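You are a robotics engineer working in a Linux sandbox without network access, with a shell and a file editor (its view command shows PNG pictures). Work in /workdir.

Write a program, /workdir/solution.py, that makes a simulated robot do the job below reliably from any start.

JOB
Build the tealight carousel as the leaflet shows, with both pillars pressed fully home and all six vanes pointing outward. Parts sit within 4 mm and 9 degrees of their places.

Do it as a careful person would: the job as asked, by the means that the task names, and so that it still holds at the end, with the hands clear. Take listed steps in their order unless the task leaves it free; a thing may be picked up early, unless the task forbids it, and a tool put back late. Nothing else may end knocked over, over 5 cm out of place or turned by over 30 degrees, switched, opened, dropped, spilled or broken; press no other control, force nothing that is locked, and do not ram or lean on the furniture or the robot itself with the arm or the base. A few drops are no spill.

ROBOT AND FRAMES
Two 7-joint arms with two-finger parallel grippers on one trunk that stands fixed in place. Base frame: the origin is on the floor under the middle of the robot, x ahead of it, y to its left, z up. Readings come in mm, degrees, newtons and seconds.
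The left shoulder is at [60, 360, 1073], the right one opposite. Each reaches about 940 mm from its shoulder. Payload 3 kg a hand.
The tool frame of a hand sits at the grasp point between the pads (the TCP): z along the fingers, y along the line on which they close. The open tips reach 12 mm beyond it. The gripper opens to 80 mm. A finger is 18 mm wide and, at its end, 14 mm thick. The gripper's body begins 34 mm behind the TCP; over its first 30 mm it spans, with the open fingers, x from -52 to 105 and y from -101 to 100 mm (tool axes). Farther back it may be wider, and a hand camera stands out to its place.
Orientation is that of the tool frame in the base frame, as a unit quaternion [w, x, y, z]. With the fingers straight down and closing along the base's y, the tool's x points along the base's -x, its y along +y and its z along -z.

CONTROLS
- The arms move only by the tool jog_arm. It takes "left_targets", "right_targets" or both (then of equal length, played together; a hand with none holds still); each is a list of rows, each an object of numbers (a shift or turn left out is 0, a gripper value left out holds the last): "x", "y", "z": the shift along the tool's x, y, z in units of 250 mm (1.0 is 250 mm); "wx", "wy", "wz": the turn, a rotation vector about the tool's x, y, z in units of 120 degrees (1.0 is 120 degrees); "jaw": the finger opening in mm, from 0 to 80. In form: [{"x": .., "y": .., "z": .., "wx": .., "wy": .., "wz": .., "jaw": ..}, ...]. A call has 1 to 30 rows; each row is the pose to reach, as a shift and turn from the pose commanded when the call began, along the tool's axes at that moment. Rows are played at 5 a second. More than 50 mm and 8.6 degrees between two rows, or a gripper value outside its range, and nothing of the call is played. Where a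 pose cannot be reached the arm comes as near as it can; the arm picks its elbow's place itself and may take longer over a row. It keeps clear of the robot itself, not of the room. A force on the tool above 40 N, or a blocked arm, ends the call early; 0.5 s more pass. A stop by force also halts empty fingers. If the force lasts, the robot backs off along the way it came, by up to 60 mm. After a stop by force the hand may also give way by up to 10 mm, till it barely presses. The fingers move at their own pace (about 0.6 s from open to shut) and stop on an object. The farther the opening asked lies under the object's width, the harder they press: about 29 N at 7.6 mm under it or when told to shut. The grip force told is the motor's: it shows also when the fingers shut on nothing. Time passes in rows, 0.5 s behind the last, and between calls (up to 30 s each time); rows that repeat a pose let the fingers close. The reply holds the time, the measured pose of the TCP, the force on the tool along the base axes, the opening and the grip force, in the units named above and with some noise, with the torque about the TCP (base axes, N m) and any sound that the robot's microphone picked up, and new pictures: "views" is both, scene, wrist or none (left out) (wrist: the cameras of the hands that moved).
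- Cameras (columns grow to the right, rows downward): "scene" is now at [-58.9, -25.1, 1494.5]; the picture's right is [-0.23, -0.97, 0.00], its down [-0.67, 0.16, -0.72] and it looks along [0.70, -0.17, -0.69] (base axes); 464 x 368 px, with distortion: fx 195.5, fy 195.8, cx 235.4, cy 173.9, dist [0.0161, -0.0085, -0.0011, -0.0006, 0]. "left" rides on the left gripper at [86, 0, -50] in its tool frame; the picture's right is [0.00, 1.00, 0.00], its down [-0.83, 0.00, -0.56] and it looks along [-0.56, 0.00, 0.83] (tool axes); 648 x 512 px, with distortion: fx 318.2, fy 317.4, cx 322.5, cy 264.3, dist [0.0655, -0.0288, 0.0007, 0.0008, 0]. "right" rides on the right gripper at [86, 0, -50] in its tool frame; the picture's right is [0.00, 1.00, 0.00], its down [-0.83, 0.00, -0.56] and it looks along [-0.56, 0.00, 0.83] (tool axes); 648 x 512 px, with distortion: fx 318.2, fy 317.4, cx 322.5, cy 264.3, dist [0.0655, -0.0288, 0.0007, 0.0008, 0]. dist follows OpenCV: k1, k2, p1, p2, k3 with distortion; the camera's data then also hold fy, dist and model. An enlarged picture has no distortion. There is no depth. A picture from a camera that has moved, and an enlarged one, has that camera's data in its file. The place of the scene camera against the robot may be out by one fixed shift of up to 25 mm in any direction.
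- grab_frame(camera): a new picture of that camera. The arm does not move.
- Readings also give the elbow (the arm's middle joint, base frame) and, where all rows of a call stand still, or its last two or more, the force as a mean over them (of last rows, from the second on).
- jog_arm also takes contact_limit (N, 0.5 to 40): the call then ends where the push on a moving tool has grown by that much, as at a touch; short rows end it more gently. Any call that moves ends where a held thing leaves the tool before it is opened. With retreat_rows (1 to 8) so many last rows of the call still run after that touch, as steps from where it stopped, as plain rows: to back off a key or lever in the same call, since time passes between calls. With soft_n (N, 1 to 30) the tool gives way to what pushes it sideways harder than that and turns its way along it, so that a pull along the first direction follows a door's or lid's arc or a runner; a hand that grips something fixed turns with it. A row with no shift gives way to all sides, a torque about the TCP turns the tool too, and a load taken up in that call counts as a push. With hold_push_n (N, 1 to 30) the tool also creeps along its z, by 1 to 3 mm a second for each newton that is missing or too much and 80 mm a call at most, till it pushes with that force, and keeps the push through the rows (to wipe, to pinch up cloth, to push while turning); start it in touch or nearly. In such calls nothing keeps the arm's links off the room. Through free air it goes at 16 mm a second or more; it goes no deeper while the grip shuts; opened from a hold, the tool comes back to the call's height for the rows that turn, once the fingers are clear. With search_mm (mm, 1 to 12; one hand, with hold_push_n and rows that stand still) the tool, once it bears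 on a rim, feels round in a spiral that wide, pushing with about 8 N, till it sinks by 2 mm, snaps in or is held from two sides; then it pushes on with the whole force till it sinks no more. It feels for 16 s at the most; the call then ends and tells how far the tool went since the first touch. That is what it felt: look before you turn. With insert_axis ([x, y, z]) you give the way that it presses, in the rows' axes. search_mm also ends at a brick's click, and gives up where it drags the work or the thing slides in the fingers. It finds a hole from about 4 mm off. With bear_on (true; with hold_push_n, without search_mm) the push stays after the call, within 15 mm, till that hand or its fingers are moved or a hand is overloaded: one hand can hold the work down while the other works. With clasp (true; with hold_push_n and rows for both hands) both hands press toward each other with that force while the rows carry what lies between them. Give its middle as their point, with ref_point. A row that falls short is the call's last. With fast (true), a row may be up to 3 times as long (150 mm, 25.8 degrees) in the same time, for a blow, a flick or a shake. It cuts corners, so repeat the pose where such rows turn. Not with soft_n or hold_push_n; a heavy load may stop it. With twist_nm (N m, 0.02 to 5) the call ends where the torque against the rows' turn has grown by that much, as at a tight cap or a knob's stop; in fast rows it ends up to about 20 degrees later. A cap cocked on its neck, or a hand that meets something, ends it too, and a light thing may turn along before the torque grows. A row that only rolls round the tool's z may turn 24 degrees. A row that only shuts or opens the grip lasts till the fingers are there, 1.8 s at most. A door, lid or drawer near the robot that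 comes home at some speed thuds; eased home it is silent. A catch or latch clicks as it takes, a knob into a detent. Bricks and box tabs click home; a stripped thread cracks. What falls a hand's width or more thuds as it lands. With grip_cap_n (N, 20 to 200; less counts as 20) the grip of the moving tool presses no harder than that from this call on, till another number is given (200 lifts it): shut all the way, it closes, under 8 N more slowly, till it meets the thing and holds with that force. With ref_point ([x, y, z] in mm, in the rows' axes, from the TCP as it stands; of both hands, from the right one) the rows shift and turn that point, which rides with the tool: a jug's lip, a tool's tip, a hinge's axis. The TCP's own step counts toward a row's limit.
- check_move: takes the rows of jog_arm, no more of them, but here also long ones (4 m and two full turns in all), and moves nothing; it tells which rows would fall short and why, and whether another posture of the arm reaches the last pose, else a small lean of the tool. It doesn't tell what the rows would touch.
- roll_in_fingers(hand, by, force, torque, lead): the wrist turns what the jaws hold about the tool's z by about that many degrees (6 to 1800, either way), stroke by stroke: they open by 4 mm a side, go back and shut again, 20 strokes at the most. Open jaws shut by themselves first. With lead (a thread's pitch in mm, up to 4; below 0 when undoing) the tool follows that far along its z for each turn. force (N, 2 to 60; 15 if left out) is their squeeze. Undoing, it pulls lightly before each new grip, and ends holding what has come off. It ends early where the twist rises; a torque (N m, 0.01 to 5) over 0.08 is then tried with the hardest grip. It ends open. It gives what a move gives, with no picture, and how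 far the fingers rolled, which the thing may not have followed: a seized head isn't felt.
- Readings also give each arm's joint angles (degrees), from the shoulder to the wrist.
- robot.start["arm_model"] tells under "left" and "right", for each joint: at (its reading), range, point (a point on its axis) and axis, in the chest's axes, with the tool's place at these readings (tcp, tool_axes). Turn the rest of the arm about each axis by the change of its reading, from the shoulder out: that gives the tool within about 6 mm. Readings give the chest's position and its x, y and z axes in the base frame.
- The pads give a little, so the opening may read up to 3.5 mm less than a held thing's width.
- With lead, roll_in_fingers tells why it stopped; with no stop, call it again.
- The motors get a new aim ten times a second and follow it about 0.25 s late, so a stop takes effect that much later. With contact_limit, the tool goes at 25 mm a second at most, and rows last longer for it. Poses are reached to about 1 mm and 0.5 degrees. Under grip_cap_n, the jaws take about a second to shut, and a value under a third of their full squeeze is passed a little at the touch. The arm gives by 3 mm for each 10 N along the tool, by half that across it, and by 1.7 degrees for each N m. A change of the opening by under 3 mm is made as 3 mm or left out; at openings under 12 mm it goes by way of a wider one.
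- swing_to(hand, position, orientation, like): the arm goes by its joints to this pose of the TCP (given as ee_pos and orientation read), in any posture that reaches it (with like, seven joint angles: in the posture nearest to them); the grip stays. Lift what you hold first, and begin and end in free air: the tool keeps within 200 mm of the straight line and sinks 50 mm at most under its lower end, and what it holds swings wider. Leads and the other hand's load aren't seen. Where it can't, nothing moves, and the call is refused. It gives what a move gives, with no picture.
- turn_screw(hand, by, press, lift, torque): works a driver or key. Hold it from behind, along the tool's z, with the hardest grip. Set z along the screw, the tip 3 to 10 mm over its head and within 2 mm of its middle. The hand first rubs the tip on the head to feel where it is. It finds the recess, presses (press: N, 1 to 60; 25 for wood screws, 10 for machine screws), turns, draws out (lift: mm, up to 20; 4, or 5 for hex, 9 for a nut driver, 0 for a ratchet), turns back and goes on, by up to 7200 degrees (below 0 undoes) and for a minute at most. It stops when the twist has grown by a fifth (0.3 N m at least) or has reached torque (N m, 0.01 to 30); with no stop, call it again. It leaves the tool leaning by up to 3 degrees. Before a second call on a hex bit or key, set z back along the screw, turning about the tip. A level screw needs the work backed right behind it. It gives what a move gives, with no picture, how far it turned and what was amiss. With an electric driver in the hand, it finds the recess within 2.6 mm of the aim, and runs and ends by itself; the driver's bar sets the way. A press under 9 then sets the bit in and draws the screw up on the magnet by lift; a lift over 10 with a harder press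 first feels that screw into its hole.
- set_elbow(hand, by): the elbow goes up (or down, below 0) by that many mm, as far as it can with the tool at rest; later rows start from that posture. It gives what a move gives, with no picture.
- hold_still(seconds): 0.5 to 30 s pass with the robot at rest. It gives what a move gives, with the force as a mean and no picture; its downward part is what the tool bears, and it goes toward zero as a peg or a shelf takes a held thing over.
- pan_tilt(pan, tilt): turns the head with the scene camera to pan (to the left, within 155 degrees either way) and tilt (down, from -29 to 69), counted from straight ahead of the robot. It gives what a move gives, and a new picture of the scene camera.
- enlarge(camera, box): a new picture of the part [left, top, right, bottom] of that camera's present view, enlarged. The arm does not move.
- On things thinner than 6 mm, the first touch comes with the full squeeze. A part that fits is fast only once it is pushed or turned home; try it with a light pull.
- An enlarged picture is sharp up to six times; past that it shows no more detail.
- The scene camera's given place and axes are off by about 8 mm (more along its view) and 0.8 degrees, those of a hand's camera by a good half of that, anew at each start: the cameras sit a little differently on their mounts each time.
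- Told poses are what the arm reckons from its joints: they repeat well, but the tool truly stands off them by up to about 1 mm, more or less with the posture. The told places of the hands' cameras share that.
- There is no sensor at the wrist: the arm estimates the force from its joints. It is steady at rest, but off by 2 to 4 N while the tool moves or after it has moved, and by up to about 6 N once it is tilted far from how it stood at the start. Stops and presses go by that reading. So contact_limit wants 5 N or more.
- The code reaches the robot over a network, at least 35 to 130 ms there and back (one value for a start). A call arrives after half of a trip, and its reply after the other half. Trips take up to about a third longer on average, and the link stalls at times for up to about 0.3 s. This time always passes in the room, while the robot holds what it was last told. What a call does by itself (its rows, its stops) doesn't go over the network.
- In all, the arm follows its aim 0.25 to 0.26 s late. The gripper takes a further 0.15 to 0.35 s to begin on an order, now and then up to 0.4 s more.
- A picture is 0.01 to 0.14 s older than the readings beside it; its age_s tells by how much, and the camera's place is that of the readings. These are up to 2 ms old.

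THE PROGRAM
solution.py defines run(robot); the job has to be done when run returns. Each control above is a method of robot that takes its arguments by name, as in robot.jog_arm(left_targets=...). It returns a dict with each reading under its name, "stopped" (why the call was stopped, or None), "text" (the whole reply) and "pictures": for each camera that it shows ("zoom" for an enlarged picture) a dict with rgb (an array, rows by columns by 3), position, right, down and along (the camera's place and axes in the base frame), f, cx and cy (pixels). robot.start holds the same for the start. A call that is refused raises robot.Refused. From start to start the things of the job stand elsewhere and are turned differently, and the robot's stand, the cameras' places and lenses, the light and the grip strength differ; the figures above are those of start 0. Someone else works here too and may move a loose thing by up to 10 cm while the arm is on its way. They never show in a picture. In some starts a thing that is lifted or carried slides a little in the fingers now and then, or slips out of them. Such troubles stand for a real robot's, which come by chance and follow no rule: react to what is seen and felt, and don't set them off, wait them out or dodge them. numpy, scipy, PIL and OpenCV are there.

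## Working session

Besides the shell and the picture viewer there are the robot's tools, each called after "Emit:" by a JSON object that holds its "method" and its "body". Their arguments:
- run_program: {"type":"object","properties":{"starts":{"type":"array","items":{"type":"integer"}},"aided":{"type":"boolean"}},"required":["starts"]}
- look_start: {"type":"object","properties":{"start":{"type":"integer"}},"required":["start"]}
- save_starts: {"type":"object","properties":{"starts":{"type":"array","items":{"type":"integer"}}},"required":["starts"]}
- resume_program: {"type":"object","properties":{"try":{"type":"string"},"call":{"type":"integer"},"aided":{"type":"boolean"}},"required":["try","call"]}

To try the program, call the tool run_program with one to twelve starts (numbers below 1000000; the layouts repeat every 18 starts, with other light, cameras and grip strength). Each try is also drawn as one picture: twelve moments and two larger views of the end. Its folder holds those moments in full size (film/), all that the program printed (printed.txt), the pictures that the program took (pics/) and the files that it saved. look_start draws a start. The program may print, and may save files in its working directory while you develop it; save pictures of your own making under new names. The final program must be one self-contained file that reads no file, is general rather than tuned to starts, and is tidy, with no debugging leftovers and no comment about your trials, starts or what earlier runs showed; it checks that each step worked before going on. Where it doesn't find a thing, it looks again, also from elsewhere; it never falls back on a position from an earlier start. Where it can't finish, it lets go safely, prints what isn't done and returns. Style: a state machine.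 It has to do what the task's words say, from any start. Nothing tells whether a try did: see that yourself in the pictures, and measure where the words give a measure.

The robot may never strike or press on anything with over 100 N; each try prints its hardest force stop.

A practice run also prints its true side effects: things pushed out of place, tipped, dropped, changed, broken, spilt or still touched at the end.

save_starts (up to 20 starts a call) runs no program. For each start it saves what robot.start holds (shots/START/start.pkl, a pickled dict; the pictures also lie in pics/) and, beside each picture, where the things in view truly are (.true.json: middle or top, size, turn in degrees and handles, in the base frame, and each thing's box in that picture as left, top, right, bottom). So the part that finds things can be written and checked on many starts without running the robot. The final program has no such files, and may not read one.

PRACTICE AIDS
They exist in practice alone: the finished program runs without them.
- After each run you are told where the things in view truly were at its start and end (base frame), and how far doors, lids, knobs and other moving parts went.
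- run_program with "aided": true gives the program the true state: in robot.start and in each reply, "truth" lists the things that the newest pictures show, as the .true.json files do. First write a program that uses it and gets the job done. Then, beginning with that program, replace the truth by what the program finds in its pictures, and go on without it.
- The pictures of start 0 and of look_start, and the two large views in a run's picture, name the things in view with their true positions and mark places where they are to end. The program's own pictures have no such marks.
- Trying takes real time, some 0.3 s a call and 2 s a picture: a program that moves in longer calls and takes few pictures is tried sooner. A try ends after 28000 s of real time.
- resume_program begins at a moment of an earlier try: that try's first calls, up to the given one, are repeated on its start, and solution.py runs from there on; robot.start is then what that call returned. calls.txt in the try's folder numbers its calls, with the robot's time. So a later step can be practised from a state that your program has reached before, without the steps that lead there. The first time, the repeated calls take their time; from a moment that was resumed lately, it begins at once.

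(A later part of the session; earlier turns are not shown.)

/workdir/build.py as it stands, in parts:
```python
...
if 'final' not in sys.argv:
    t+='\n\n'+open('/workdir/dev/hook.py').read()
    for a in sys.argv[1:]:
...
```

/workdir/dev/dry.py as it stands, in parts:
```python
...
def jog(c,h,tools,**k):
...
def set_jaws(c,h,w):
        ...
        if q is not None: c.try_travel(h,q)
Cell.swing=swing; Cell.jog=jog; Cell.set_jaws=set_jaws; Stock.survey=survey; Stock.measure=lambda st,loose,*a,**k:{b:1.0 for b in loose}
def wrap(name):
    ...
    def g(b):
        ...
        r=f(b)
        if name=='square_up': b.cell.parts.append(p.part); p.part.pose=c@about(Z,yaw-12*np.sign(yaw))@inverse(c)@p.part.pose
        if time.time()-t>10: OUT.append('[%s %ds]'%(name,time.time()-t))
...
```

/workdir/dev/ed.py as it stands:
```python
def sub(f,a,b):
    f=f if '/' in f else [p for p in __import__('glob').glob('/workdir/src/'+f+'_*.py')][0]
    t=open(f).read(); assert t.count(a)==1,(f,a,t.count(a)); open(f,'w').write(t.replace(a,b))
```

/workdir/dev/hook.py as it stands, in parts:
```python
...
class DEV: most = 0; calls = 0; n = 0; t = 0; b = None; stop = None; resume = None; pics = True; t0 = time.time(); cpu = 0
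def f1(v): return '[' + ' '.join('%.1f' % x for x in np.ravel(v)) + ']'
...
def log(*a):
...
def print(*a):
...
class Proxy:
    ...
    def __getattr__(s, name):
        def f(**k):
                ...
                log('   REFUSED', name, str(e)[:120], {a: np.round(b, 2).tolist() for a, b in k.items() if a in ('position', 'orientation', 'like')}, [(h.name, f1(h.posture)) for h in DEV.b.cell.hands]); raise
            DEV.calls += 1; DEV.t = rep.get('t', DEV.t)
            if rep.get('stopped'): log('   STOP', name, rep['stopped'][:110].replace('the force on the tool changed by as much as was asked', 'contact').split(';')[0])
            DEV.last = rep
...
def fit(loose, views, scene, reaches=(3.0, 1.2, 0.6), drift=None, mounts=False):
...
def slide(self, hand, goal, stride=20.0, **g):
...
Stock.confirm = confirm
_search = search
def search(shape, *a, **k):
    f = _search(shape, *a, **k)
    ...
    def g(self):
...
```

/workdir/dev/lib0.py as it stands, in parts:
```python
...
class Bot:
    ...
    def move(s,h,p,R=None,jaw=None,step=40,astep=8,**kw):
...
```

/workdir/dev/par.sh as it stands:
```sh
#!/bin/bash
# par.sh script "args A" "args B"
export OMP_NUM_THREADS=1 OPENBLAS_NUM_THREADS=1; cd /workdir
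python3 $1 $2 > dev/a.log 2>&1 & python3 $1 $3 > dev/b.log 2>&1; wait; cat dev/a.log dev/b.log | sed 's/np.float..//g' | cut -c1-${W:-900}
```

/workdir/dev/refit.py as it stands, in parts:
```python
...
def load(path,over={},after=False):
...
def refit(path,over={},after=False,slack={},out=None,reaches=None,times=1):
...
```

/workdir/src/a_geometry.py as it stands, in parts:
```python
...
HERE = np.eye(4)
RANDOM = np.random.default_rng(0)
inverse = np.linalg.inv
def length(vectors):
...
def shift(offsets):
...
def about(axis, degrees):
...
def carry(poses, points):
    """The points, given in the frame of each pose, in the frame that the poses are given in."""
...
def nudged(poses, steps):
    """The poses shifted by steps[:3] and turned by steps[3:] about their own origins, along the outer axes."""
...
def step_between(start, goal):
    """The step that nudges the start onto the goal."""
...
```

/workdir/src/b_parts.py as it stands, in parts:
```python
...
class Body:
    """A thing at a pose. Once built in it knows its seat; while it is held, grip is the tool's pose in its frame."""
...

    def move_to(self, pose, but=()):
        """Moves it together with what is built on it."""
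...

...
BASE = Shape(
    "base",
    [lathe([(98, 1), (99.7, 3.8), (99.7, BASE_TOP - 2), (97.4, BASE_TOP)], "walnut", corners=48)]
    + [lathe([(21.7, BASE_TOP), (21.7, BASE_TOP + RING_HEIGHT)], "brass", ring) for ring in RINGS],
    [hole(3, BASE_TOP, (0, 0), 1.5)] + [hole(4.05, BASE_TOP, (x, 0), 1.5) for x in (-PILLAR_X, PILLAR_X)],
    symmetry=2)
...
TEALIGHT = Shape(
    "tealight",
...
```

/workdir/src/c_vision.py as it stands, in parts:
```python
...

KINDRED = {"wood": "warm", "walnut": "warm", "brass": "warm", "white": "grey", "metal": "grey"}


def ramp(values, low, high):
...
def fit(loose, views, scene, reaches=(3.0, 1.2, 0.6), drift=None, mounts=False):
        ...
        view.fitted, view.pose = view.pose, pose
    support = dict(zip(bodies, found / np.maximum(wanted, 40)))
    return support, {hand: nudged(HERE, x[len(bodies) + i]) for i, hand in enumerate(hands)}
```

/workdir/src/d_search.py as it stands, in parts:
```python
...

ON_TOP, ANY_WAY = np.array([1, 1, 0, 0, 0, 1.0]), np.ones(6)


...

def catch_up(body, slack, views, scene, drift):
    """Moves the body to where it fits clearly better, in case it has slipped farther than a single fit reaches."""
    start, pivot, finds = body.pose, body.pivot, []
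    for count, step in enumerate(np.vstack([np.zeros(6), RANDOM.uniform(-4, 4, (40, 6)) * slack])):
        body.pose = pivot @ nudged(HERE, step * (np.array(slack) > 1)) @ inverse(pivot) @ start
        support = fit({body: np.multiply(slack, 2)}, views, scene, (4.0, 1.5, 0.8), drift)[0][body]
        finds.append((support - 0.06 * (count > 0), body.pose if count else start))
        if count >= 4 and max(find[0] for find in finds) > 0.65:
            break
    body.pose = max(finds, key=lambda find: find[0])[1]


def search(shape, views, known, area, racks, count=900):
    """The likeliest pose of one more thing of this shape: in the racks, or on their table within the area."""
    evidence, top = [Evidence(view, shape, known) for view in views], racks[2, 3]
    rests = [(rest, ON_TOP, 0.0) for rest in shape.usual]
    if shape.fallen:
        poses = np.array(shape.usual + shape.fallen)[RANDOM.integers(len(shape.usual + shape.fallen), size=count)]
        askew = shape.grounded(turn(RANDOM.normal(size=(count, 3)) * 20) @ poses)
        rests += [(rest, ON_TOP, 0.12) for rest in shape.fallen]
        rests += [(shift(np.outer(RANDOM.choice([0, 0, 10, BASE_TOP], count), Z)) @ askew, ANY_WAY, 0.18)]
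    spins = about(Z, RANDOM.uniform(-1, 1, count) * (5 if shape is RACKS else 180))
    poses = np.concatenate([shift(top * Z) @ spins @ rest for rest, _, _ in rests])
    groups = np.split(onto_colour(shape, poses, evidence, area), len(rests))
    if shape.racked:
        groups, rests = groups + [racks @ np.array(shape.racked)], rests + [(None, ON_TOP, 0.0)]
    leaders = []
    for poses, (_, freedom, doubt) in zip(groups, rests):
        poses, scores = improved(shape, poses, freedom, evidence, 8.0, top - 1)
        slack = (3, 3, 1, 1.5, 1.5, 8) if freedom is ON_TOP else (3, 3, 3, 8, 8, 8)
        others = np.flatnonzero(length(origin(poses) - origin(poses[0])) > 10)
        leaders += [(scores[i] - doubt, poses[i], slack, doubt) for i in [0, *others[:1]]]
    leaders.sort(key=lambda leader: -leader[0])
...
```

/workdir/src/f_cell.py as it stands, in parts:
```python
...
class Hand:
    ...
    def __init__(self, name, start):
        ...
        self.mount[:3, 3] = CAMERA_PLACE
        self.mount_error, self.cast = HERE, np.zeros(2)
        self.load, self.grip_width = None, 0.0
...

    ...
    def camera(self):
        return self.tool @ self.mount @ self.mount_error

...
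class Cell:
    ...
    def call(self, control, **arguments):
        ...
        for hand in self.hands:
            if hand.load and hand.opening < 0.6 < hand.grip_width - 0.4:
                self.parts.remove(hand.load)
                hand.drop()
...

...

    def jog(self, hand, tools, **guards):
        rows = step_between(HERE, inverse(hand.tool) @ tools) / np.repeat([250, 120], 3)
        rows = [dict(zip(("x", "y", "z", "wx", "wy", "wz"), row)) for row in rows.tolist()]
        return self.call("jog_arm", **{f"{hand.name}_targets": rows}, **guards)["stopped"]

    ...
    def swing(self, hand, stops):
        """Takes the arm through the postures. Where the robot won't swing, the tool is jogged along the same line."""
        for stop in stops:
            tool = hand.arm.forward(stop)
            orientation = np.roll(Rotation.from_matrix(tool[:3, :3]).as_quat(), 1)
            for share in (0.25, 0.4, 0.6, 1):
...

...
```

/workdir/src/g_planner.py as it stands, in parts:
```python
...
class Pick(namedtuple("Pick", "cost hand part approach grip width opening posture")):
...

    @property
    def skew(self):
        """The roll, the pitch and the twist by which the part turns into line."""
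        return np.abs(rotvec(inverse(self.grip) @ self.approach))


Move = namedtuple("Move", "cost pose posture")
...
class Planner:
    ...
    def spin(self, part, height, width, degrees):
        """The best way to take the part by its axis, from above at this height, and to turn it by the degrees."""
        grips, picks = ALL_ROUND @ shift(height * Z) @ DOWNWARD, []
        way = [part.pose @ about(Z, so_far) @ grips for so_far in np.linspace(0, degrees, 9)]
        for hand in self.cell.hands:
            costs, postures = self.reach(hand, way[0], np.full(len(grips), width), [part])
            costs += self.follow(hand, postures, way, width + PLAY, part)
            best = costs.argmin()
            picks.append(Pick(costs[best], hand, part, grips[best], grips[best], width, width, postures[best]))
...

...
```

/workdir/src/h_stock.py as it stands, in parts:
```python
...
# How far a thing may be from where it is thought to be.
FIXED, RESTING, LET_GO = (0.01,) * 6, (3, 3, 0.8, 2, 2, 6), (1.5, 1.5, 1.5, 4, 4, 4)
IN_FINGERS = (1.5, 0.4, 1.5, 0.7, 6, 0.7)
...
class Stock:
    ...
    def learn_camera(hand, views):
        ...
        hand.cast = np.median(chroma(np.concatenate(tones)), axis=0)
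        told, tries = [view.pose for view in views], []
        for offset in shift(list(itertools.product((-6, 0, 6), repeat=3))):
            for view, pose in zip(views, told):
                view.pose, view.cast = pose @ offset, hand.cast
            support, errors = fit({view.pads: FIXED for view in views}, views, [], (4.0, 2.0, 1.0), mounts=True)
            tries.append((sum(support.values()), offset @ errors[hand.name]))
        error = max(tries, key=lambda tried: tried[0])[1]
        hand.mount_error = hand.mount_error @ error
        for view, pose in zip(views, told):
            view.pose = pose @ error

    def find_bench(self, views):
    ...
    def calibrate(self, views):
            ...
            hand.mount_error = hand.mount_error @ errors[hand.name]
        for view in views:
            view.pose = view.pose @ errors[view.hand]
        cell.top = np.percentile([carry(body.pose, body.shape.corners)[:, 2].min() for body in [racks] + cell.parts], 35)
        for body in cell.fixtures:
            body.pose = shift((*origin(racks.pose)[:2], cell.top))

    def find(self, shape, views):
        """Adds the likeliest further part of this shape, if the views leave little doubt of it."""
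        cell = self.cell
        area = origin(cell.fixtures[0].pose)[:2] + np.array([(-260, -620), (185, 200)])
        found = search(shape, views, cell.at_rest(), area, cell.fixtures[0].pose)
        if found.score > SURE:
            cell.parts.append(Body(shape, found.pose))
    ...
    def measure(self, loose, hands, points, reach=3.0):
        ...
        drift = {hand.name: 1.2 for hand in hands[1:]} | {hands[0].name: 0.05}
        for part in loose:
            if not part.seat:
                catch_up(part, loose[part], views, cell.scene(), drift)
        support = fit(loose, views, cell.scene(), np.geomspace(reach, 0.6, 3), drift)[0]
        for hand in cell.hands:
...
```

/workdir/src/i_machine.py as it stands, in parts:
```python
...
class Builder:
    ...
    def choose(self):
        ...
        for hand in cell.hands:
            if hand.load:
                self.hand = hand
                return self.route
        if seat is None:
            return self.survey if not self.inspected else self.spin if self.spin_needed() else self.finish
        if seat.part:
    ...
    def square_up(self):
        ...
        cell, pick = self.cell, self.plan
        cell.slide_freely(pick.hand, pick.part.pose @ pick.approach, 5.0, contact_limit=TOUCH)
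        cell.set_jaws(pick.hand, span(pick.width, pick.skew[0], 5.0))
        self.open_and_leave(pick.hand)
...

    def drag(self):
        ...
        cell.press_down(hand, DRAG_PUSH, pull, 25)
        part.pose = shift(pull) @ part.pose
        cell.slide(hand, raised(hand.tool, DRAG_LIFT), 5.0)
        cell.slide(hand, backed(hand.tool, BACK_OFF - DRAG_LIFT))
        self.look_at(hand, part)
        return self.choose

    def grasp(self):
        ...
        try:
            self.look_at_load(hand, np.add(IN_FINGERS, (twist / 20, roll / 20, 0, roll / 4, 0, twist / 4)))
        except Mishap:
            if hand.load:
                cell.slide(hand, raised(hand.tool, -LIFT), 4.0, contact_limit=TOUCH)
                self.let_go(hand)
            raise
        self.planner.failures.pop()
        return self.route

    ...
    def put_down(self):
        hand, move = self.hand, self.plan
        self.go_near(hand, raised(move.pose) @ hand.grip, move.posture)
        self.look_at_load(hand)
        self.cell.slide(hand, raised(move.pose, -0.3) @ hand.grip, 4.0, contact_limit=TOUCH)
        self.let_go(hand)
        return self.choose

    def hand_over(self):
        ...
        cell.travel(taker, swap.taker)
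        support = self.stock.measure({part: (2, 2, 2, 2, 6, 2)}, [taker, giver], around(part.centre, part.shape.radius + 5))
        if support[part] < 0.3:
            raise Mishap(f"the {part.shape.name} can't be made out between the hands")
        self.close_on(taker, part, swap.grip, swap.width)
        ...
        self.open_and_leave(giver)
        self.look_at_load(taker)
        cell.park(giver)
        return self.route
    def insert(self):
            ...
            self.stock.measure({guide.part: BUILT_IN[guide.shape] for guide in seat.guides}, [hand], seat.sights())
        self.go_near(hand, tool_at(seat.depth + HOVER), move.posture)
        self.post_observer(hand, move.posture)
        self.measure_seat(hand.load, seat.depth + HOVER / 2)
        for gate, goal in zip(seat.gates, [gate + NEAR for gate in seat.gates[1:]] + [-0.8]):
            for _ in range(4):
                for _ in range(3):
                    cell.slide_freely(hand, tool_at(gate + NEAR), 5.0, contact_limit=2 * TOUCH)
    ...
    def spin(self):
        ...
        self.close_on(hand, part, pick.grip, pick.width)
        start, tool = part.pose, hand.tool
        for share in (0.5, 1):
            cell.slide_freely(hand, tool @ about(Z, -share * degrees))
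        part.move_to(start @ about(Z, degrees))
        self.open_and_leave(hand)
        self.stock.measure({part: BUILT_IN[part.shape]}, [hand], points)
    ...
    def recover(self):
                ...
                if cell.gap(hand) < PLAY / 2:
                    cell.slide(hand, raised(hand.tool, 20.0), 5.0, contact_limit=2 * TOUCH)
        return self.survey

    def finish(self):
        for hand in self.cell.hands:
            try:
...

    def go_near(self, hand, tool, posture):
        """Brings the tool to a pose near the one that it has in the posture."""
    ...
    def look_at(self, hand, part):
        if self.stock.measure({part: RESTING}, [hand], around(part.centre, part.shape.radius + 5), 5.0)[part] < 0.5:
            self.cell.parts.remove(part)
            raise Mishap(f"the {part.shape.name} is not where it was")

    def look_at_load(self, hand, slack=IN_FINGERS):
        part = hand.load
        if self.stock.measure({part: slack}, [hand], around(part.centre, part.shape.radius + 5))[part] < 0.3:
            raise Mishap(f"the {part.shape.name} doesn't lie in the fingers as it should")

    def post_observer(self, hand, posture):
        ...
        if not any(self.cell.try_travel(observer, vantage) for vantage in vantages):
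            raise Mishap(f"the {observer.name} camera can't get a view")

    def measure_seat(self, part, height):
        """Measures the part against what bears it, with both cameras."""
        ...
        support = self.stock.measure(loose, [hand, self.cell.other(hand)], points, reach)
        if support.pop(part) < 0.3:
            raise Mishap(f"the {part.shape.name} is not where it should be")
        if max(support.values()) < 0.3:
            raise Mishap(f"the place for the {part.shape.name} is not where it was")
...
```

```bash
cd /workdir; cat > /tmp/e5.py <<'EOF'
exec(open('/workdir/dev/ed.py').read())
# neutral support for what is hidden
sub('c','''    support = dict(zip(bodies, found / np.maximum(wanted, 40)))
''','''    support = dict(zip(bodies, (found + 20 * UNSEEN) / (wanted + 20)))
''')
sub('c','''

KINDRED =''','''# The support that is granted to a body whose outline is hidden.
UNSEEN = 0.62
KINDRED =''')
sub('d','''def catch_up(body, slack, views, scene, drift):
    """Moves the body to where it fits clearly better, in case it has slipped farther than a single fit reaches."""
    start, pivot, finds = body.pose, body.pivot, []
    for count, step in enumerate(np.vstack([np.zeros(6), RANDOM.uniform(-4, 4, (40, 6)) * slack])):
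        body.pose = pivot @ nudged(HERE, step * (np.array(slack) > 1)) @ inverse(pivot) @ start
        support = fit({body: np.multiply(slack, 2)}, views, scene, (4.0, 1.5, 0.8), drift)[0][body]
        finds.append((support - 0.06 * (count > 0), body.pose if count else start))
        if count >= 4 and max(find[0] for find in finds) > 0.65:
            break
    body.pose = max(finds, key=lambda find: find[0])[1]
''','''def catch_up(body, slack, views, scene, drift):
    """Moves the body to where it fits clearly better, in case it has slipped or spun farther than one fit reaches."""
    start, pivot, finds = body.pose, body.pivot, []
    steps = RANDOM.uniform(-1, 1, (48, 6)) * np.linspace(3, 8, 48)[:, None] * slack * (np.array(slack) >= 1)
    if body.seat and body.shape in SPINNERS:
        steps = np.outer(sorted(np.arange(-174, 180, 12), key=abs), (0, 0, 0, 0, 0, 1))
    for count, step in enumerate(np.vstack([np.zeros(6), steps])):
        body.move_to(pivot @ nudged(HERE, step) @ inverse(pivot) @ start)
        support = fit({body: np.multiply(slack, 2)}, views, scene, (4.0, 1.5, 0.8), drift)[0][body]
        if body.markers:
            markers = {Body(marker.shape, marker.pose): (1, 1, 1, 2, 2, 2) for marker in body.markers}
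            others = [other for other in scene if other not in body.markers] + list(markers)
            support = (support + np.mean(list(fit(markers, views, others, (4.0, 1.5), drift)[0].values()))) / 2
        finds.append((support - 0.05 * (count > 0), body.pose if count else start))
        if max(find[0] for find in finds) > (0.55 if body.shape is BASE else 0.72 if body.shape is TEALIGHT else 0.84):
            break
    body.move_to(max(finds, key=lambda find: find[0])[1])


def camera_error(bodies, views, scene, offsets):
    """The correction of the views' camera, near one of the offsets, that lays the bodies' outlines on the edges."""
    told, tries = [view.pose for view in views], []
    for offset in offsets:
        for view, pose in zip(views, told):
            view.pose = pose @ shift(offset)
        support, errors = fit(dict.fromkeys(bodies, FIXED), views, scene, (4.0, 2.0, 1.0), mounts=True)
        tries.append((np.mean(list(support.values())) - length(offset) / 500, shift(offset) @ errors[views[0].hand]))
    error = max(tries, key=lambda tried: tried[0])[1]
    for view, pose in zip(views, told):
        view.pose = pose @ error
    return error
''')
sub('d','''ON_TOP, ANY_WAY = np.array([1, 1, 0, 0, 0, 1.0]), np.ones(6)
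''','''ON_TOP, ANY_WAY, FIXED = np.array([1, 1, 0, 0, 0, 1.0]), np.ones(6), np.full(6, 0.01)
SPINNERS = TURNTABLE, HUB
''')
sub('h','FIXED, RESTING, LET_GO = (0.01,) * 6, (3,','RESTING, LET_GO = (3,')
sub('b','''    def move_to(self, pose, but=()):''','''    @property
    def markers(self):
        """The riders that show how it is turned."""
        return [rider for rider in self.riders if rider.shape in (TREE, VANE)]

    def move_to(self, pose, but=()):''')
sub('h','''        told, tries = [view.pose for view in views], []
        for offset in shift(list(itertools.product((-6, 0, 6), repeat=3))):
            for view, pose in zip(views, told):
                view.pose, view.cast = pose @ offset, hand.cast
            support, errors = fit({view.pads: FIXED for view in views}, views, [], (4.0, 2.0, 1.0), mounts=True)
            tries.append((sum(support.values()), offset @ errors[hand.name]))
        error = max(tries, key=lambda tried: tried[0])[1]
        hand.mount_error = hand.mount_error @ error
        for view, pose in zip(views, told):
            view.pose = pose @ error
''','''        for view in views:
            view.cast = hand.cast
        offsets = np.array(list(itertools.product((-6, 0, 6), repeat=3)))
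        hand.mount_error = hand.mount_error @ camera_error([view.pads for view in views], views, [], offsets)

    def register(self, hand):
        """Finds, by what has been built, how far the hand's camera is off its told pose in the present posture."""
        built = [seat.part for seat in self.seats if seat.part and seat.shape not in (TREE, VANE)]
        view = self.cell.look(hand, np.vstack([carry(part.pose, part.shape.corners) for part in built]))
        offsets = np.array(list(itertools.product((-4, 0, 4), (-4, 0, 4), (0,))))
        hand.sag = hand.sag @ camera_error(built, [view], self.cell.scene(), offsets)
''')
sub('h','''        for part in loose:
            if not part.seat:
                catch_up(part, loose[part], views, cell.scene(), drift)
''','''        for part in loose:
            catch_up(part, loose[part], views, cell.scene(), drift)
''')
sub('f','self.mount_error, self.cast = HERE, np.zeros(2)','self.mount_error, self.sag, self.cast = HERE, HERE, np.zeros(2)')
sub('f','return self.tool @ self.mount @ self.mount_error','return self.tool @ self.mount @ self.mount_error @ self.sag')
sub('f','''    def jog(self, hand, tools, **guards):
''','''    def jog(self, hand, tools, **guards):
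        hand.sag = HERE
''')
sub('f','''        for stop in stops:
            tool = hand.arm.forward(stop)
''','''        for stop in stops:
            tool, hand.sag = hand.arm.forward(stop), HERE
''')
sub('f','''            if hand.load and hand.opening < 0.6 < hand.grip_width - 0.4:
''','''            slipped_out = f"({hand.name} hand): the held thing left" in (reply["stopped"] or "")
            if hand.load and (slipped_out or hand.opening < 0.6 < hand.grip_width - 0.4):
''')
sub('i','''            raise Mishap(f"the {observer.name} camera can't get a view")
''','''            raise Mishap(f"the {observer.name} camera can't get a view")
        self.stock.register(observer)
''')
# loads that can't be made out
sub('i','''        try:
            self.look_at_load(hand, np.add(IN_FINGERS, (twist / 20, roll / 20, 0, roll / 4, 0, twist / 4)))
        except Mishap:
            if hand.load:
                cell.slide(hand, raised(hand.tool, -LIFT), 4.0, contact_limit=TOUCH)
                self.let_go(hand)
            raise
''','''        if not self.sees(hand, part, np.add(IN_FINGERS, (twist / 20, roll / 20, 0, roll / 4, 0, twist / 4))):
            cell.slide(hand, raised(hand.tool, -LIFT), 4.0, contact_limit=TOUCH)
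            self.let_go(hand)
            raise Mishap(f"the {part.shape.name} didn't lie in the fingers as it should")
''')
sub('i','''        hand, move = self.hand, self.plan
        self.go_near(hand, raised(move.pose) @ hand.grip, move.posture)
        self.look_at_load(hand)
        self.cell.slide(hand, raised(move.pose, -0.3) @ hand.grip, 4.0, contact_limit=TOUCH)
        self.let_go(hand)
''','''        hand, move, part = self.hand, self.plan, self.hand.load
        self.go_near(hand, raised(move.pose) @ hand.grip, move.posture)
        self.sees(hand, part, IN_FINGERS)
        self.cell.slide(hand, raised(move.pose, -0.5) @ hand.grip, 4.0, contact_limit=TOUCH)
        self.let_go(hand)
        part.pose = move.pose
''')
sub('i','''        support = self.stock.measure({part: (2, 2, 2, 2, 6, 2)}, [taker, giver], around(part.centre, part.shape.radius + 5))
        if support[part] < 0.3:
''','''        if not self.sees(taker, part, (2, 2, 2, 2, 6, 2), giver):
''')
sub('i','''        self.look_at_load(taker)
''','''        self.sees(taker, part, IN_FINGERS)
''')
sub('i','''        if self.stock.measure({part: RESTING}, [hand], around(part.centre, part.shape.radius + 5), 5.0)[part] < 0.5:
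            self.cell.parts.remove(part)
            raise Mishap(f"the {part.shape.name} is not where it was")

    def look_at_load(self, hand, slack=IN_FINGERS):
        part = hand.load
        if self.stock.measure({part: slack}, [hand], around(part.centre, part.shape.radius + 5))[part] < 0.3:
            raise Mishap(f"the {part.shape.name} doesn't lie in the fingers as it should")
''','''        if not self.sees(hand, part, RESTING):
            self.cell.parts.remove(part)
            raise Mishap(f"the {part.shape.name} is not where it was")

    def sees(self, hand, part, slack, *helpers):
        """Measures the part, and tells whether the pictures bear its pose out."""
        support = self.stock.measure({part: slack}, [hand, *helpers], around(part.centre, part.shape.radius + 12))
        return support[part] > SEEN
''')
sub('i','''                    cell.slide(hand, raised(hand.tool, 20.0), 5.0, contact_limit=2 * TOUCH)
''','''                    cell.slide(hand, raised(hand.tool, 20.0), 5.0, contact_limit=2 * TOUCH)
        for hand in cell.hands:
            if hand.load and not self.sees(hand, hand.load, np.multiply(IN_FINGERS, 2)) and self.finds_stop(hand):
                return self.put_down
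''')
sub('i','''                if hand.load:
                    self.hand, self.plan = hand, self.planner.stop(hand, np.zeros(len(hand.load.shape.usual)))
                    if self.plan.cost < BLOCKED:
                        self.put_down()
''','''                if hand.load and self.finds_stop(hand):
                    self.put_down()
''')
sub('i','''    def go_near(self''','''    def finds_stop(self, hand):
        """Plans to put the hand's load down anywhere on the table, and tells whether that can be done."""
        self.hand, self.plan = hand, self.planner.stop(hand, np.zeros(len(hand.load.shape.usual)))
        return self.plan.cost < BLOCKED

    def go_near(self''')
sub('i','''        if support.pop(part) < 0.3:''','''        if support.pop(part) < 0.42:''')
sub('i','''        if max(support.values()) < 0.3:''','''        if max(support.values()) < 0.42:''')
sub('i','''        part.pose = shift(pull) @ part.pose
        cell.slide(hand, raised(hand.tool, DRAG_LIFT), 5.0)
        cell.slide(hand, backed(hand.tool, BACK_OFF - DRAG_LIFT))
        self.look_at(hand, part)
        return self.choose
''','''        cell.slide(hand, raised(hand.tool, DRAG_LIFT), 5.0)
        cell.slide(hand, backed(hand.tool, BACK_OFF - DRAG_LIFT))
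        cell.parts.remove(part)
        return self.survey
''')
sub('i','''        cell.slide_freely(pick.hand, pick.part.pose @ pick.approach, 5.0, contact_limit=TOUCH)
        cell.set_jaws(pick.hand, span(''','''        cell.slide_freely(pick.hand, backed(pick.part.pose @ pick.approach, 2.0), 5.0, contact_limit=TOUCH)
        cell.set_jaws(pick.hand, span(''')
# tilted grips for spinning
sub('g','''        grips, picks = ALL_ROUND @ shift(height * Z) @ DOWNWARD, []
''','''        pitches = np.repeat([0, -12, 12, -24, 24.0], len(ALL_ROUND))
        grips, picks = np.tile(ALL_ROUND, (5, 1, 1)) @ shift(height * Z) @ DOWNWARD @ about_pads(np.outer(pitches, Y)), []
''')
sub('g','''            costs += self.follow(hand, postures, way, width + PLAY, part)
''','''            costs += self.follow(hand, postures, way + [backed(way[-1])], width + PLAY, part) + np.square(pitches / 20)
''')
sub('i','''        start, tool = part.pose, hand.tool
        for share in (0.5, 1):
            cell.slide_freely(hand, tool @ about(Z, -share * degrees))
        part.move_to(start @ about(Z, degrees))
''','''        turned = part.pose @ about(Z, np.linspace(0, degrees, int(abs(degrees) / 7) + 3))
        if cell.jog(hand, turned @ inverse(part.pose) @ hand.tool):
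            raise Mishap(f"the {part.shape.name} won't turn")
        part.move_to(turned[-1])
''')
sub('dev/hook.py',"            DEV.calls += 1; DEV.t = rep.get('t', DEV.t)\n","""            DEV.calls += 1; dt = rep.get('t', DEV.t) - DEV.t; DEV.t = rep.get('t', DEV.t)
            if name == 'swing_to':
                c = DEV.b.cell; h = getattr(c, k['hand']); got = np.array(rep[k['hand'] + '_joint angles'])
                if np.abs(got - k['like']).max() > 4: log('   POSTURE', h.name, 'off', f1(got - k['like']))
                with open('swings.pkl', 'ab') as f_: pickle.dump(dict(call=DEV.calls, hand=h.name, a=h.posture, like=np.array(k['like']), b=got, dt=time.process_time() - DEV.cpu, t=dt, stopped=rep['stopped'], sound=rep['text'][-400:],
                    hands=[(x.posture, x.opening, x.load and x.load.shape.name, x.load and x.grip) for x in c.hands], parts=[(p.shape.name, p.pose) for p in c.at_rest()]), f_)
            DEV.cpu = time.process_time()
            snd = [l for l in rep['text'].split('\\n') if 'sound' in l.lower() or 'heard' in l.lower() or 'microphone' in l.lower()]
            if snd: log('   SOUND', name, snd[0][:100])
""")
sub('dev/hook.py',"_search = search\n","""_register = Stock.register
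def register(self, hand):
    _register(self, hand); e = step_between(HERE, hand.sag); at = np.array([0, 0, 300.]); d = carry(hand.sag, at)[0] - at
    if length(d) > 2: log('   sag', hand.name, f1(e), f1(d))
Stock.register = register
_search = search
""")
sub('dev/dry.py',"Stock.survey=survey;","Stock.survey=survey; Stock.register=lambda st,h:0;")
sub('dev/dry.py',"        if name=='square_up': b.cell.parts.append","        if name=='drag': b.cell.parts.append(p.touch.part); p.touch.part.pose=shift(p.pull)@p.touch.part.pose\n        if name=='square_up': b.cell.parts.append")
EOF
python3 /tmp/e5.py; grep -n "look_at_load\|SPIN_GRIPS" src/*.py; cat > dev/t23.py <<'EOF'
exec(open('/workdir/dev/refit.py').read())
import time
# catch_up on stored measures: run m [rider seats]
for run,m,ks in (('021_start10',40,None),('021_start10',47,None),('021_start7',104,None),('021_start10',117,None),('021_start10',110,None),('021_start10',108,None),('021_start10',26,None),('021_start10',28,None)):
    loose,views,scene,d=load(f'runs/{run}/m{m:03d}.pkl'); seats=leaflet(); g=list(loose)[0]
    if len(loose)>1:
        s=[s for s in seats if s.shape is g.shape][0]; s.fill(g); free=list(s.children)
        for x in scene:
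            if x not in loose and x.shape in(TREE,VANE):
                for c in s.children:
                    if c.shape is x.shape and c.holds(x): c.fill(x)
    for x in loose:
        t=time.time(); p0=x.pose; catch_up(x,loose[x],views,scene,d['drift']); print(run,m,x.shape.name,len(x.markers),f1(step_between(p0,x.pose)),'%.1fs'%(time.time()-t),end=' ')
    print([round(float(v),2) for v in fit(loose,views,scene,d['reaches'],d['drift'])[0].values()])
EOF
python3 dev/t23.py
```

```text
src/i_machine.py:10:SPIN_GRIPS = {TURNTABLE: (SPINDLE_TOP - 6, 5.6), HUB: (HUB_TOP + 25, 16.0)}
src/i_machine.py:139:            needs_spin = (shape in SPIN_GRIPS) * (heading(spins).round() % (360 / max(shape.symmetry, 1)) != 0)
src/i_machine.py:247:        degrees, pick = min(((way, self.planner.spin(part, *SPIN_GRIPS[part.shape], way))
021_start10 40 turntable 0 [0.5 0.2 -0.3 -0.7 -0.3 32.7] 0.3s 021_start10 40 tree 0 [0.0 0.0 0.0 -0.0 -0.0 -0.0] 0.0s [0.94, 0.86]
021_start10 47 turntable 0 [0.0 0.0 0.0 0.0 -0.0 0.0] 0.0s 021_start10 47 tree 0 [0.0 0.0 0.0 -0.0 0.0 -0.0] 0.0s [0.93, 0.83]
021_start7 104 hub 1 [0.2 -0.1 0.1 -0.7 -0.6 -18.2] 0.3s 021_start7 104 vane 0 [0.0 0.0 0.0 0.0 -0.0 -0.0] 0.0s [0.92, 0.96]
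021_start10 117 hub 2 [-0.8 -0.7 -0.2 -1.5 2.3 122.4] 2.8s 021_start10 117 vane 0 [0.0 0.0 0.0 -0.0 0.0 -0.0] 0.0s [0.88, 0.92]
021_start10 110 hub 1 [0.0 0.0 0.0 0.0 -0.0 -0.0] 0.1s 021_start10 110 vane 0 [0.0 0.0 0.0 -0.0 0.0 -0.0] 0.0s [0.9, 0.97]
021_start10 108 hub 1 [0.0 0.0 0.0 -0.0 -0.0 -0.0] 0.1s 021_start10 108 vane 0 [0.0 0.0 0.0 0.0 0.0 0.0] 0.0s [0.89, 0.96]
021_start10 26 turntable 0 [41.5 -47.9 22.7 -9.1 -4.1 18.7] 1.9s [0.45]
021_start10 28 base 0 [0.0 0.0 0.0 -0.0 -0.0 0.0] 0.0s 021_start10 28 turntable 0 [6.4 3.6 -0.8 1.9 -3.5 -0.0] 2.1s [0.86, 0.66]
```

```bash
cd /workdir; cat > /tmp/e6.py <<'EOF'
exec(open('/workdir/dev/ed.py').read())
sub('i','''        self.go_near(hand, tool_at(seat.depth + HOVER), move.posture)
        self.post_observer(hand, move.posture)
        self.measure_seat(hand.load, seat.depth + HOVER / 2)
''','''        self.go_near(hand, tool_at(seat.depth + HOVER), move.posture)
        self.post_observer(hand, move.posture)
        self.measure_seat(hand.load, seat.depth + HOVER / 2)
        if length(step_between(hand.tool, tool_at(seat.depth + HOVER))) > 15:
            raise Mishap(f"the {seat.shape.name} or its place has moved")
''')
EOF
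python3 /tmp/e6.py; (time W=400 dev/par.sh dev/dry.py "16" "7") 2>&1 | grep -v "^  |va:R9"; python3 build.py most=6
```

```text
16 44s legs184 
  |tr:L4.8(811,73,781|10°)pt0 w21 r0 t0 put_6.1 |tr:R1.4 spin 
  |va:R20.4(922,-542,758|36°)pt84 w1 r0 t-58 SQ 
  |va:R15.3(825,-569,755|15°)pt83 w12 r6 t46 SQ 
  |va:R10.1(887,-499,754|24°)pt84 w12 r-2 t-8 hand9.1 hand4.9 
  |va:R10.3(825,-570,755|13°)pt83 w12 r-2 t16 hand9.7 hand5.2 
  |va:L9.1(562,-292,757|50°)pt82 w1 r13 t26 hand5.0 
7 32s legs163 
  |te:L5.2(817,61,760|11°)pt1 w38 r7 t0 put_6.3 |tr:R2.0 spin |fi:R3.3(636,-604,755|17°)pt0 w18 r0 t0 
  |va:R16.2(868,-557,755|20°)pt83 w12 r-22 t39 SQ 
  |va:R10.7(867,-557,754|23°)pt83 w12 r-11 t11 hand9.0 hand4.9 

real	0m45.330s
user	1m16.973s
sys	0m0.893s
2481 lines
```

Emit:
{"method": "run_program", "body": {"starts": [10,7,12,6]}}

```text
start 10: the program ran to its end; ended at 1429 s after 892 calls; force stops 0; side effects: none; picture: runs/022_start10/film.png
truly, at the start (base frame, mm): carousel base middle [800.0, -245.0, 755.0], turned -90.0 degrees; scented tealight middle [835.0, -92.0, 748.0], turned -179.0 degrees; scented tealight middle [610.0, -64.0, 748.0], turned 151.0 degrees; scented tealight middle [732.0, 81.0, 748.0], turned -6.0 degrees; scented tealight middle [594.0, -370.0, 748.0], turned 10.0 degrees; finial middle [773.0, -368.0, 753.0], turned 64.0 degrees; fir tree middle [672.0, -98.0, 772.0], turned 117.0 degrees; finial middle [714.0, -375.0, 753.0], turned 80.0 degrees; fir tree middle [812.0, 47.0, 772.0], turned -4.0 degrees; turntable middle [931.0, 49.0, 845.0], turned 15.0 degrees; cross beam middle [638.0, -236.0, 745.0], turned -101.0 degrees; rotor hub middle [644.0, 71.0, 760.0], turned -20.0 degrees; vane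 middle [618.0, -572.0, 750.0], turned -119.0 degrees; vane middle [672.0, -453.0, 764.0], turned -90.0 degrees; vane middle [724.0, -453.0, 764.0], turned -90.0 degrees; vane middle [776.0, -453.0, 764.0], turned -90.0 degrees
truly, at the end (base frame, mm): carousel base middle [800.0, -245.0, 755.0], turned -90.0 degrees; scented tealight middle [740.0, -205.0, 772.0], turned -155.0 degrees; scented tealight middle [861.0, -285.0, 772.0], turned 151.0 degrees; scented tealight middle [861.0, -205.0, 772.0], turned -87.0 degrees; scented tealight middle [739.0, -285.0, 772.0], turned -26.0 degrees; finial middle [801.0, -173.0, 915.0], turned 59.0 degrees; fir tree middle [831.0, -244.0, 802.0], turned -130.0 degrees; finial middle [802.0, -317.0, 915.0], turned 77.0 degrees; fir tree middle [771.0, -245.0, 802.0], turned -177.0 degrees; turntable middle [801.0, -245.0, 849.0], turned 91.0 degrees; cross beam middle [802.0, -245.0, 897.0], turned -90.0 degrees; rotor hub middle [802.0, -245.0, 958.0], turned -30.0 degrees; vane middle [746.0, -212.0, 955.0], turned 150.0 degrees; vane middle [746.0, -277.0, 955.0], turned -150.0 degrees; vane middle [802.0, -310.0, 954.0], turned -90.0 degrees; vane middle [859.0, -277.0, 953.0], turned -30.0 degrees
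77 While in state 'insert': the tealight is not where it should be.
408 While in state 'insert': the right hand has lost its load.
890 The carousel is built.
890 end; real 1025 s, cpu 212 s, mishaps 2

start 7: the program ran to its end; ended at 1289 s after 830 calls; force stops 0; side effects: none; picture: runs/022_start7/film.png
truly, at the start (base frame, mm): carousel base middle [814.0, -245.0, 755.0], turned -90.0 degrees; scented tealight middle [761.0, -99.0, 748.0], turned -173.0 degrees; scented tealight middle [645.0, -286.0, 748.0], turned 131.0 degrees; scented tealight middle [818.0, 60.0, 748.0], turned -51.0 degrees; scented tealight middle [669.0, -102.0, 748.0], turned -79.0 degrees; finial middle [637.0, -607.0, 753.0], turned 48.0 degrees; fir tree middle [627.0, 123.0, 772.0], turned -30.0 degrees; finial middle [631.0, -362.0, 753.0], turned 157.0 degrees; fir tree middle [716.0, 50.0, 772.0], turned 122.0 degrees; turntable middle [865.0, -25.0, 848.0], turned -90.0 degrees; cross beam middle [580.0, -223.0, 745.0], turned -87.0 degrees; rotor hub middle [609.0, -12.0, 760.0], turned -111.0 degrees; vane middle [620.0, -453.0, 764.0], turned -90.0 degrees; vane middle [672.0, -453.0, 764.0], turned -90.0 degrees; vane middle [724.0, -453.0, 764.0], turned -90.0 degrees; vane middle [774.0, -522.0, 750.0], turned -109.0 degrees
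truly, at the end (base frame, mm): carousel base middle [814.0, -245.0, 755.0], turned -90.0 degrees; scented tealight middle [753.0, -205.0, 772.0], turned 169.0 degrees; scented tealight middle [875.0, -205.0, 772.0], turned -109.0 degrees; scented tealight middle [753.0, -284.0, 772.0], turned 4.0 degrees; scented tealight middle [875.0, -285.0, 772.0], turned -161.0 degrees; finial middle [817.0, -173.0, 916.0], turned -135.0 degrees; fir tree middle [786.0, -244.0, 803.0], turned -33.0 degrees; finial middle [816.0, -317.0, 916.0], turned -173.0 degrees; fir tree middle [845.0, -245.0, 801.0], turned -49.0 degrees; turntable middle [816.0, -245.0, 849.0], turned 89.0 degrees; cross beam middle [817.0, -245.0, 898.0], turned -90.0 degrees; rotor hub middle [818.0, -246.0, 958.0], turned 146.0 degrees; vane middle [814.0, -311.0, 954.0], turned -94.0 degrees; vane middle [760.0, -274.0, 955.0], turned -154.0 degrees; vane middle [873.0, -282.0, 953.0], turned -34.0 degrees; vane middle [823.0, -180.0, 954.0], turned 86.0 degrees
446 While in state 'insert': the right hand has lost its load.
607 While in state 'hand_over': the right arm was held up: stopped (right hand): the arm was blocked (hand on something outside); the commanded pose is now the measured one.
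829 The carousel is built.
829 end; real 953 s, cpu 194 s, mishaps 2

start 12: the program ran to its end; ended at 849 s after 601 calls; force stops 0; side effects: tc table is still touched; picture: runs/022_start12/film.png
truly, at the start (base frame, mm): carousel base middle [823.0, -162.0, 755.0], turned -90.0 degrees; scented tealight middle [625.0, -18.0, 748.0], turned -69.0 degrees; scented tealight middle [769.0, -23.0, 748.0], turned -171.0 degrees; scented tealight middle [580.0, 137.0, 748.0], turned -23.0 degrees; scented tealight middle [668.0, -125.0, 748.0], turned -79.0 degrees; finial middle [617.0, -525.0, 753.0], turned 46.0 degrees; fir tree middle [609.0, 41.0, 772.0], turned -90.0 degrees; finial middle [729.0, -297.0, 753.0], turned 176.0 degrees; fir tree middle [777.0, 67.0, 772.0], turned -14.0 degrees; turntable middle [930.0, 140.0, 833.0], turned -100.0 degrees; cross beam middle [589.0, -196.0, 745.0], turned -85.0 degrees; rotor hub middle [662.0, 108.0, 760.0], turned 92.0 degrees; vane middle [620.0, -403.0, 764.0], turned -90.0 degrees; vane middle [672.0, -403.0, 764.0], turned -90.0 degrees; vane middle [724.0, -403.0, 764.0], turned -90.0 degrees; vane middle [571.0, -281.0, 750.0], turned 74.0 degrees
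truly, at the end (base frame, mm): carousel base middle [823.0, -162.0, 755.0], turned -90.0 degrees; scented tealight middle [885.0, -122.0, 772.0], turned 166.0 degrees; scented tealight middle [763.0, -122.0, 772.0], turned -171.0 degrees; scented tealight middle [884.0, -202.0, 772.0], turned -94.0 degrees; scented tealight middle [761.0, -202.0, 772.0], turned -90.0 degrees; finial middle [617.0, -525.0, 753.0], turned 46.0 degrees; fir tree middle [609.0, 41.0, 772.0], turned -90.0 degrees; fir tree middle [777.0, 67.0, 772.0], turned -14.0 degrees; turntable middle [820.0, -168.0, 895.0], turned -144.0 degrees; cross beam middle [589.0, -196.0, 745.0], turned -85.0 degrees; rotor hub middle [662.0, 108.0, 760.0], turned 92.0 degrees; vane middle [620.0, -403.0, 764.0], turned -90.0 degrees; vane middle [672.0, -403.0, 764.0], turned -90.0 degrees; vane middle [724.0, -403.0, 764.0], turned -90.0 degrees; vane middle [571.0, -281.0, 750.0], turned 74.0 degrees; vane middle [798.0, -456.0, 750.0], turned 71.0 degrees
72 While in state 'approach': the tealight is not where it was.
133 While in state 'approach': the tealight is not where it was.
273 While in state 'insert': the tealight won't go in.
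329 While in state 'insert': the tealight won't go in.
401 While in state 'insert': the tealight won't go in.
531 While in state 'insert': the turntable won't go in.
601 While in state 'insert': the turntable won't go in.
601 end; real 728 s, cpu 203 s, mishaps 7

start 6: the program ran to its end; ended at 1283 s after 814 calls; force stops 0; side effects: none; picture: runs/022_start6/film.png
truly, at the start (base frame, mm): carousel base middle [811.0, -263.0, 755.0], turned -91.0 degrees; scented tealight middle [668.0, -266.0, 748.0], turned -57.0 degrees; scented tealight middle [599.0, 112.0, 748.0], turned 157.0 degrees; scented tealight middle [646.0, -79.0, 748.0], turned -17.0 degrees; scented tealight middle [649.0, -195.0, 748.0], turned -76.0 degrees; finial middle [737.0, -104.0, 753.0], turned -166.0 degrees; fir tree middle [909.0, 101.0, 772.0], turned 63.0 degrees; finial middle [562.0, -49.0, 753.0], turned 53.0 degrees; fir tree middle [748.0, 69.0, 772.0], turned 39.0 degrees; turntable middle [859.0, -107.0, 833.0], turned 131.0 degrees; cross beam middle [595.0, -241.0, 745.0], turned -88.0 degrees; rotor hub middle [612.0, 34.0, 760.0], turned -174.0 degrees; vane middle [620.0, -454.0, 764.0], turned -90.0 degrees; vane middle [671.0, -509.0, 750.0], turned -103.0 degrees; vane middle [724.0, -454.0, 764.0], turned -90.0 degrees; vane middle [636.0, -367.0, 750.0], turned -30.0 degrees
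truly, at the end (base frame, mm): carousel base middle [811.0, -263.0, 755.0], turned -91.0 degrees; scented tealight middle [749.0, -302.0, 772.0], turned -61.0 degrees; scented tealight middle [751.0, -222.0, 772.0], turned 121.0 degrees; scented tealight middle [871.0, -305.0, 772.0], turned -104.0 degrees; scented tealight middle [873.0, -225.0, 772.0], turned 174.0 degrees; finial middle [813.0, -190.0, 915.0], turned -92.0 degrees; fir tree middle [781.0, -262.0, 802.0], turned 25.0 degrees; finial middle [810.0, -334.0, 915.0], turned 43.0 degrees; fir tree middle [841.0, -264.0, 802.0], turned -173.0 degrees; turntable middle [811.0, -263.0, 849.0], turned 88.0 degrees; cross beam middle [812.0, -262.0, 897.0], turned -91.0 degrees; rotor hub middle [811.0, -262.0, 958.0], turned 149.0 degrees; vane middle [754.0, -294.0, 954.0], turned -151.0 degrees; vane middle [810.0, -328.0, 954.0], turned -91.0 degrees; vane middle [755.0, -229.0, 954.0], turned 149.0 degrees; vane middle [867.0, -296.0, 954.0], turned -31.0 degrees
230 While in state 'approach': the tree is not where it was.
813 The carousel is built.
813 end; real 942 s, cpu 188 s, mishaps 1
```

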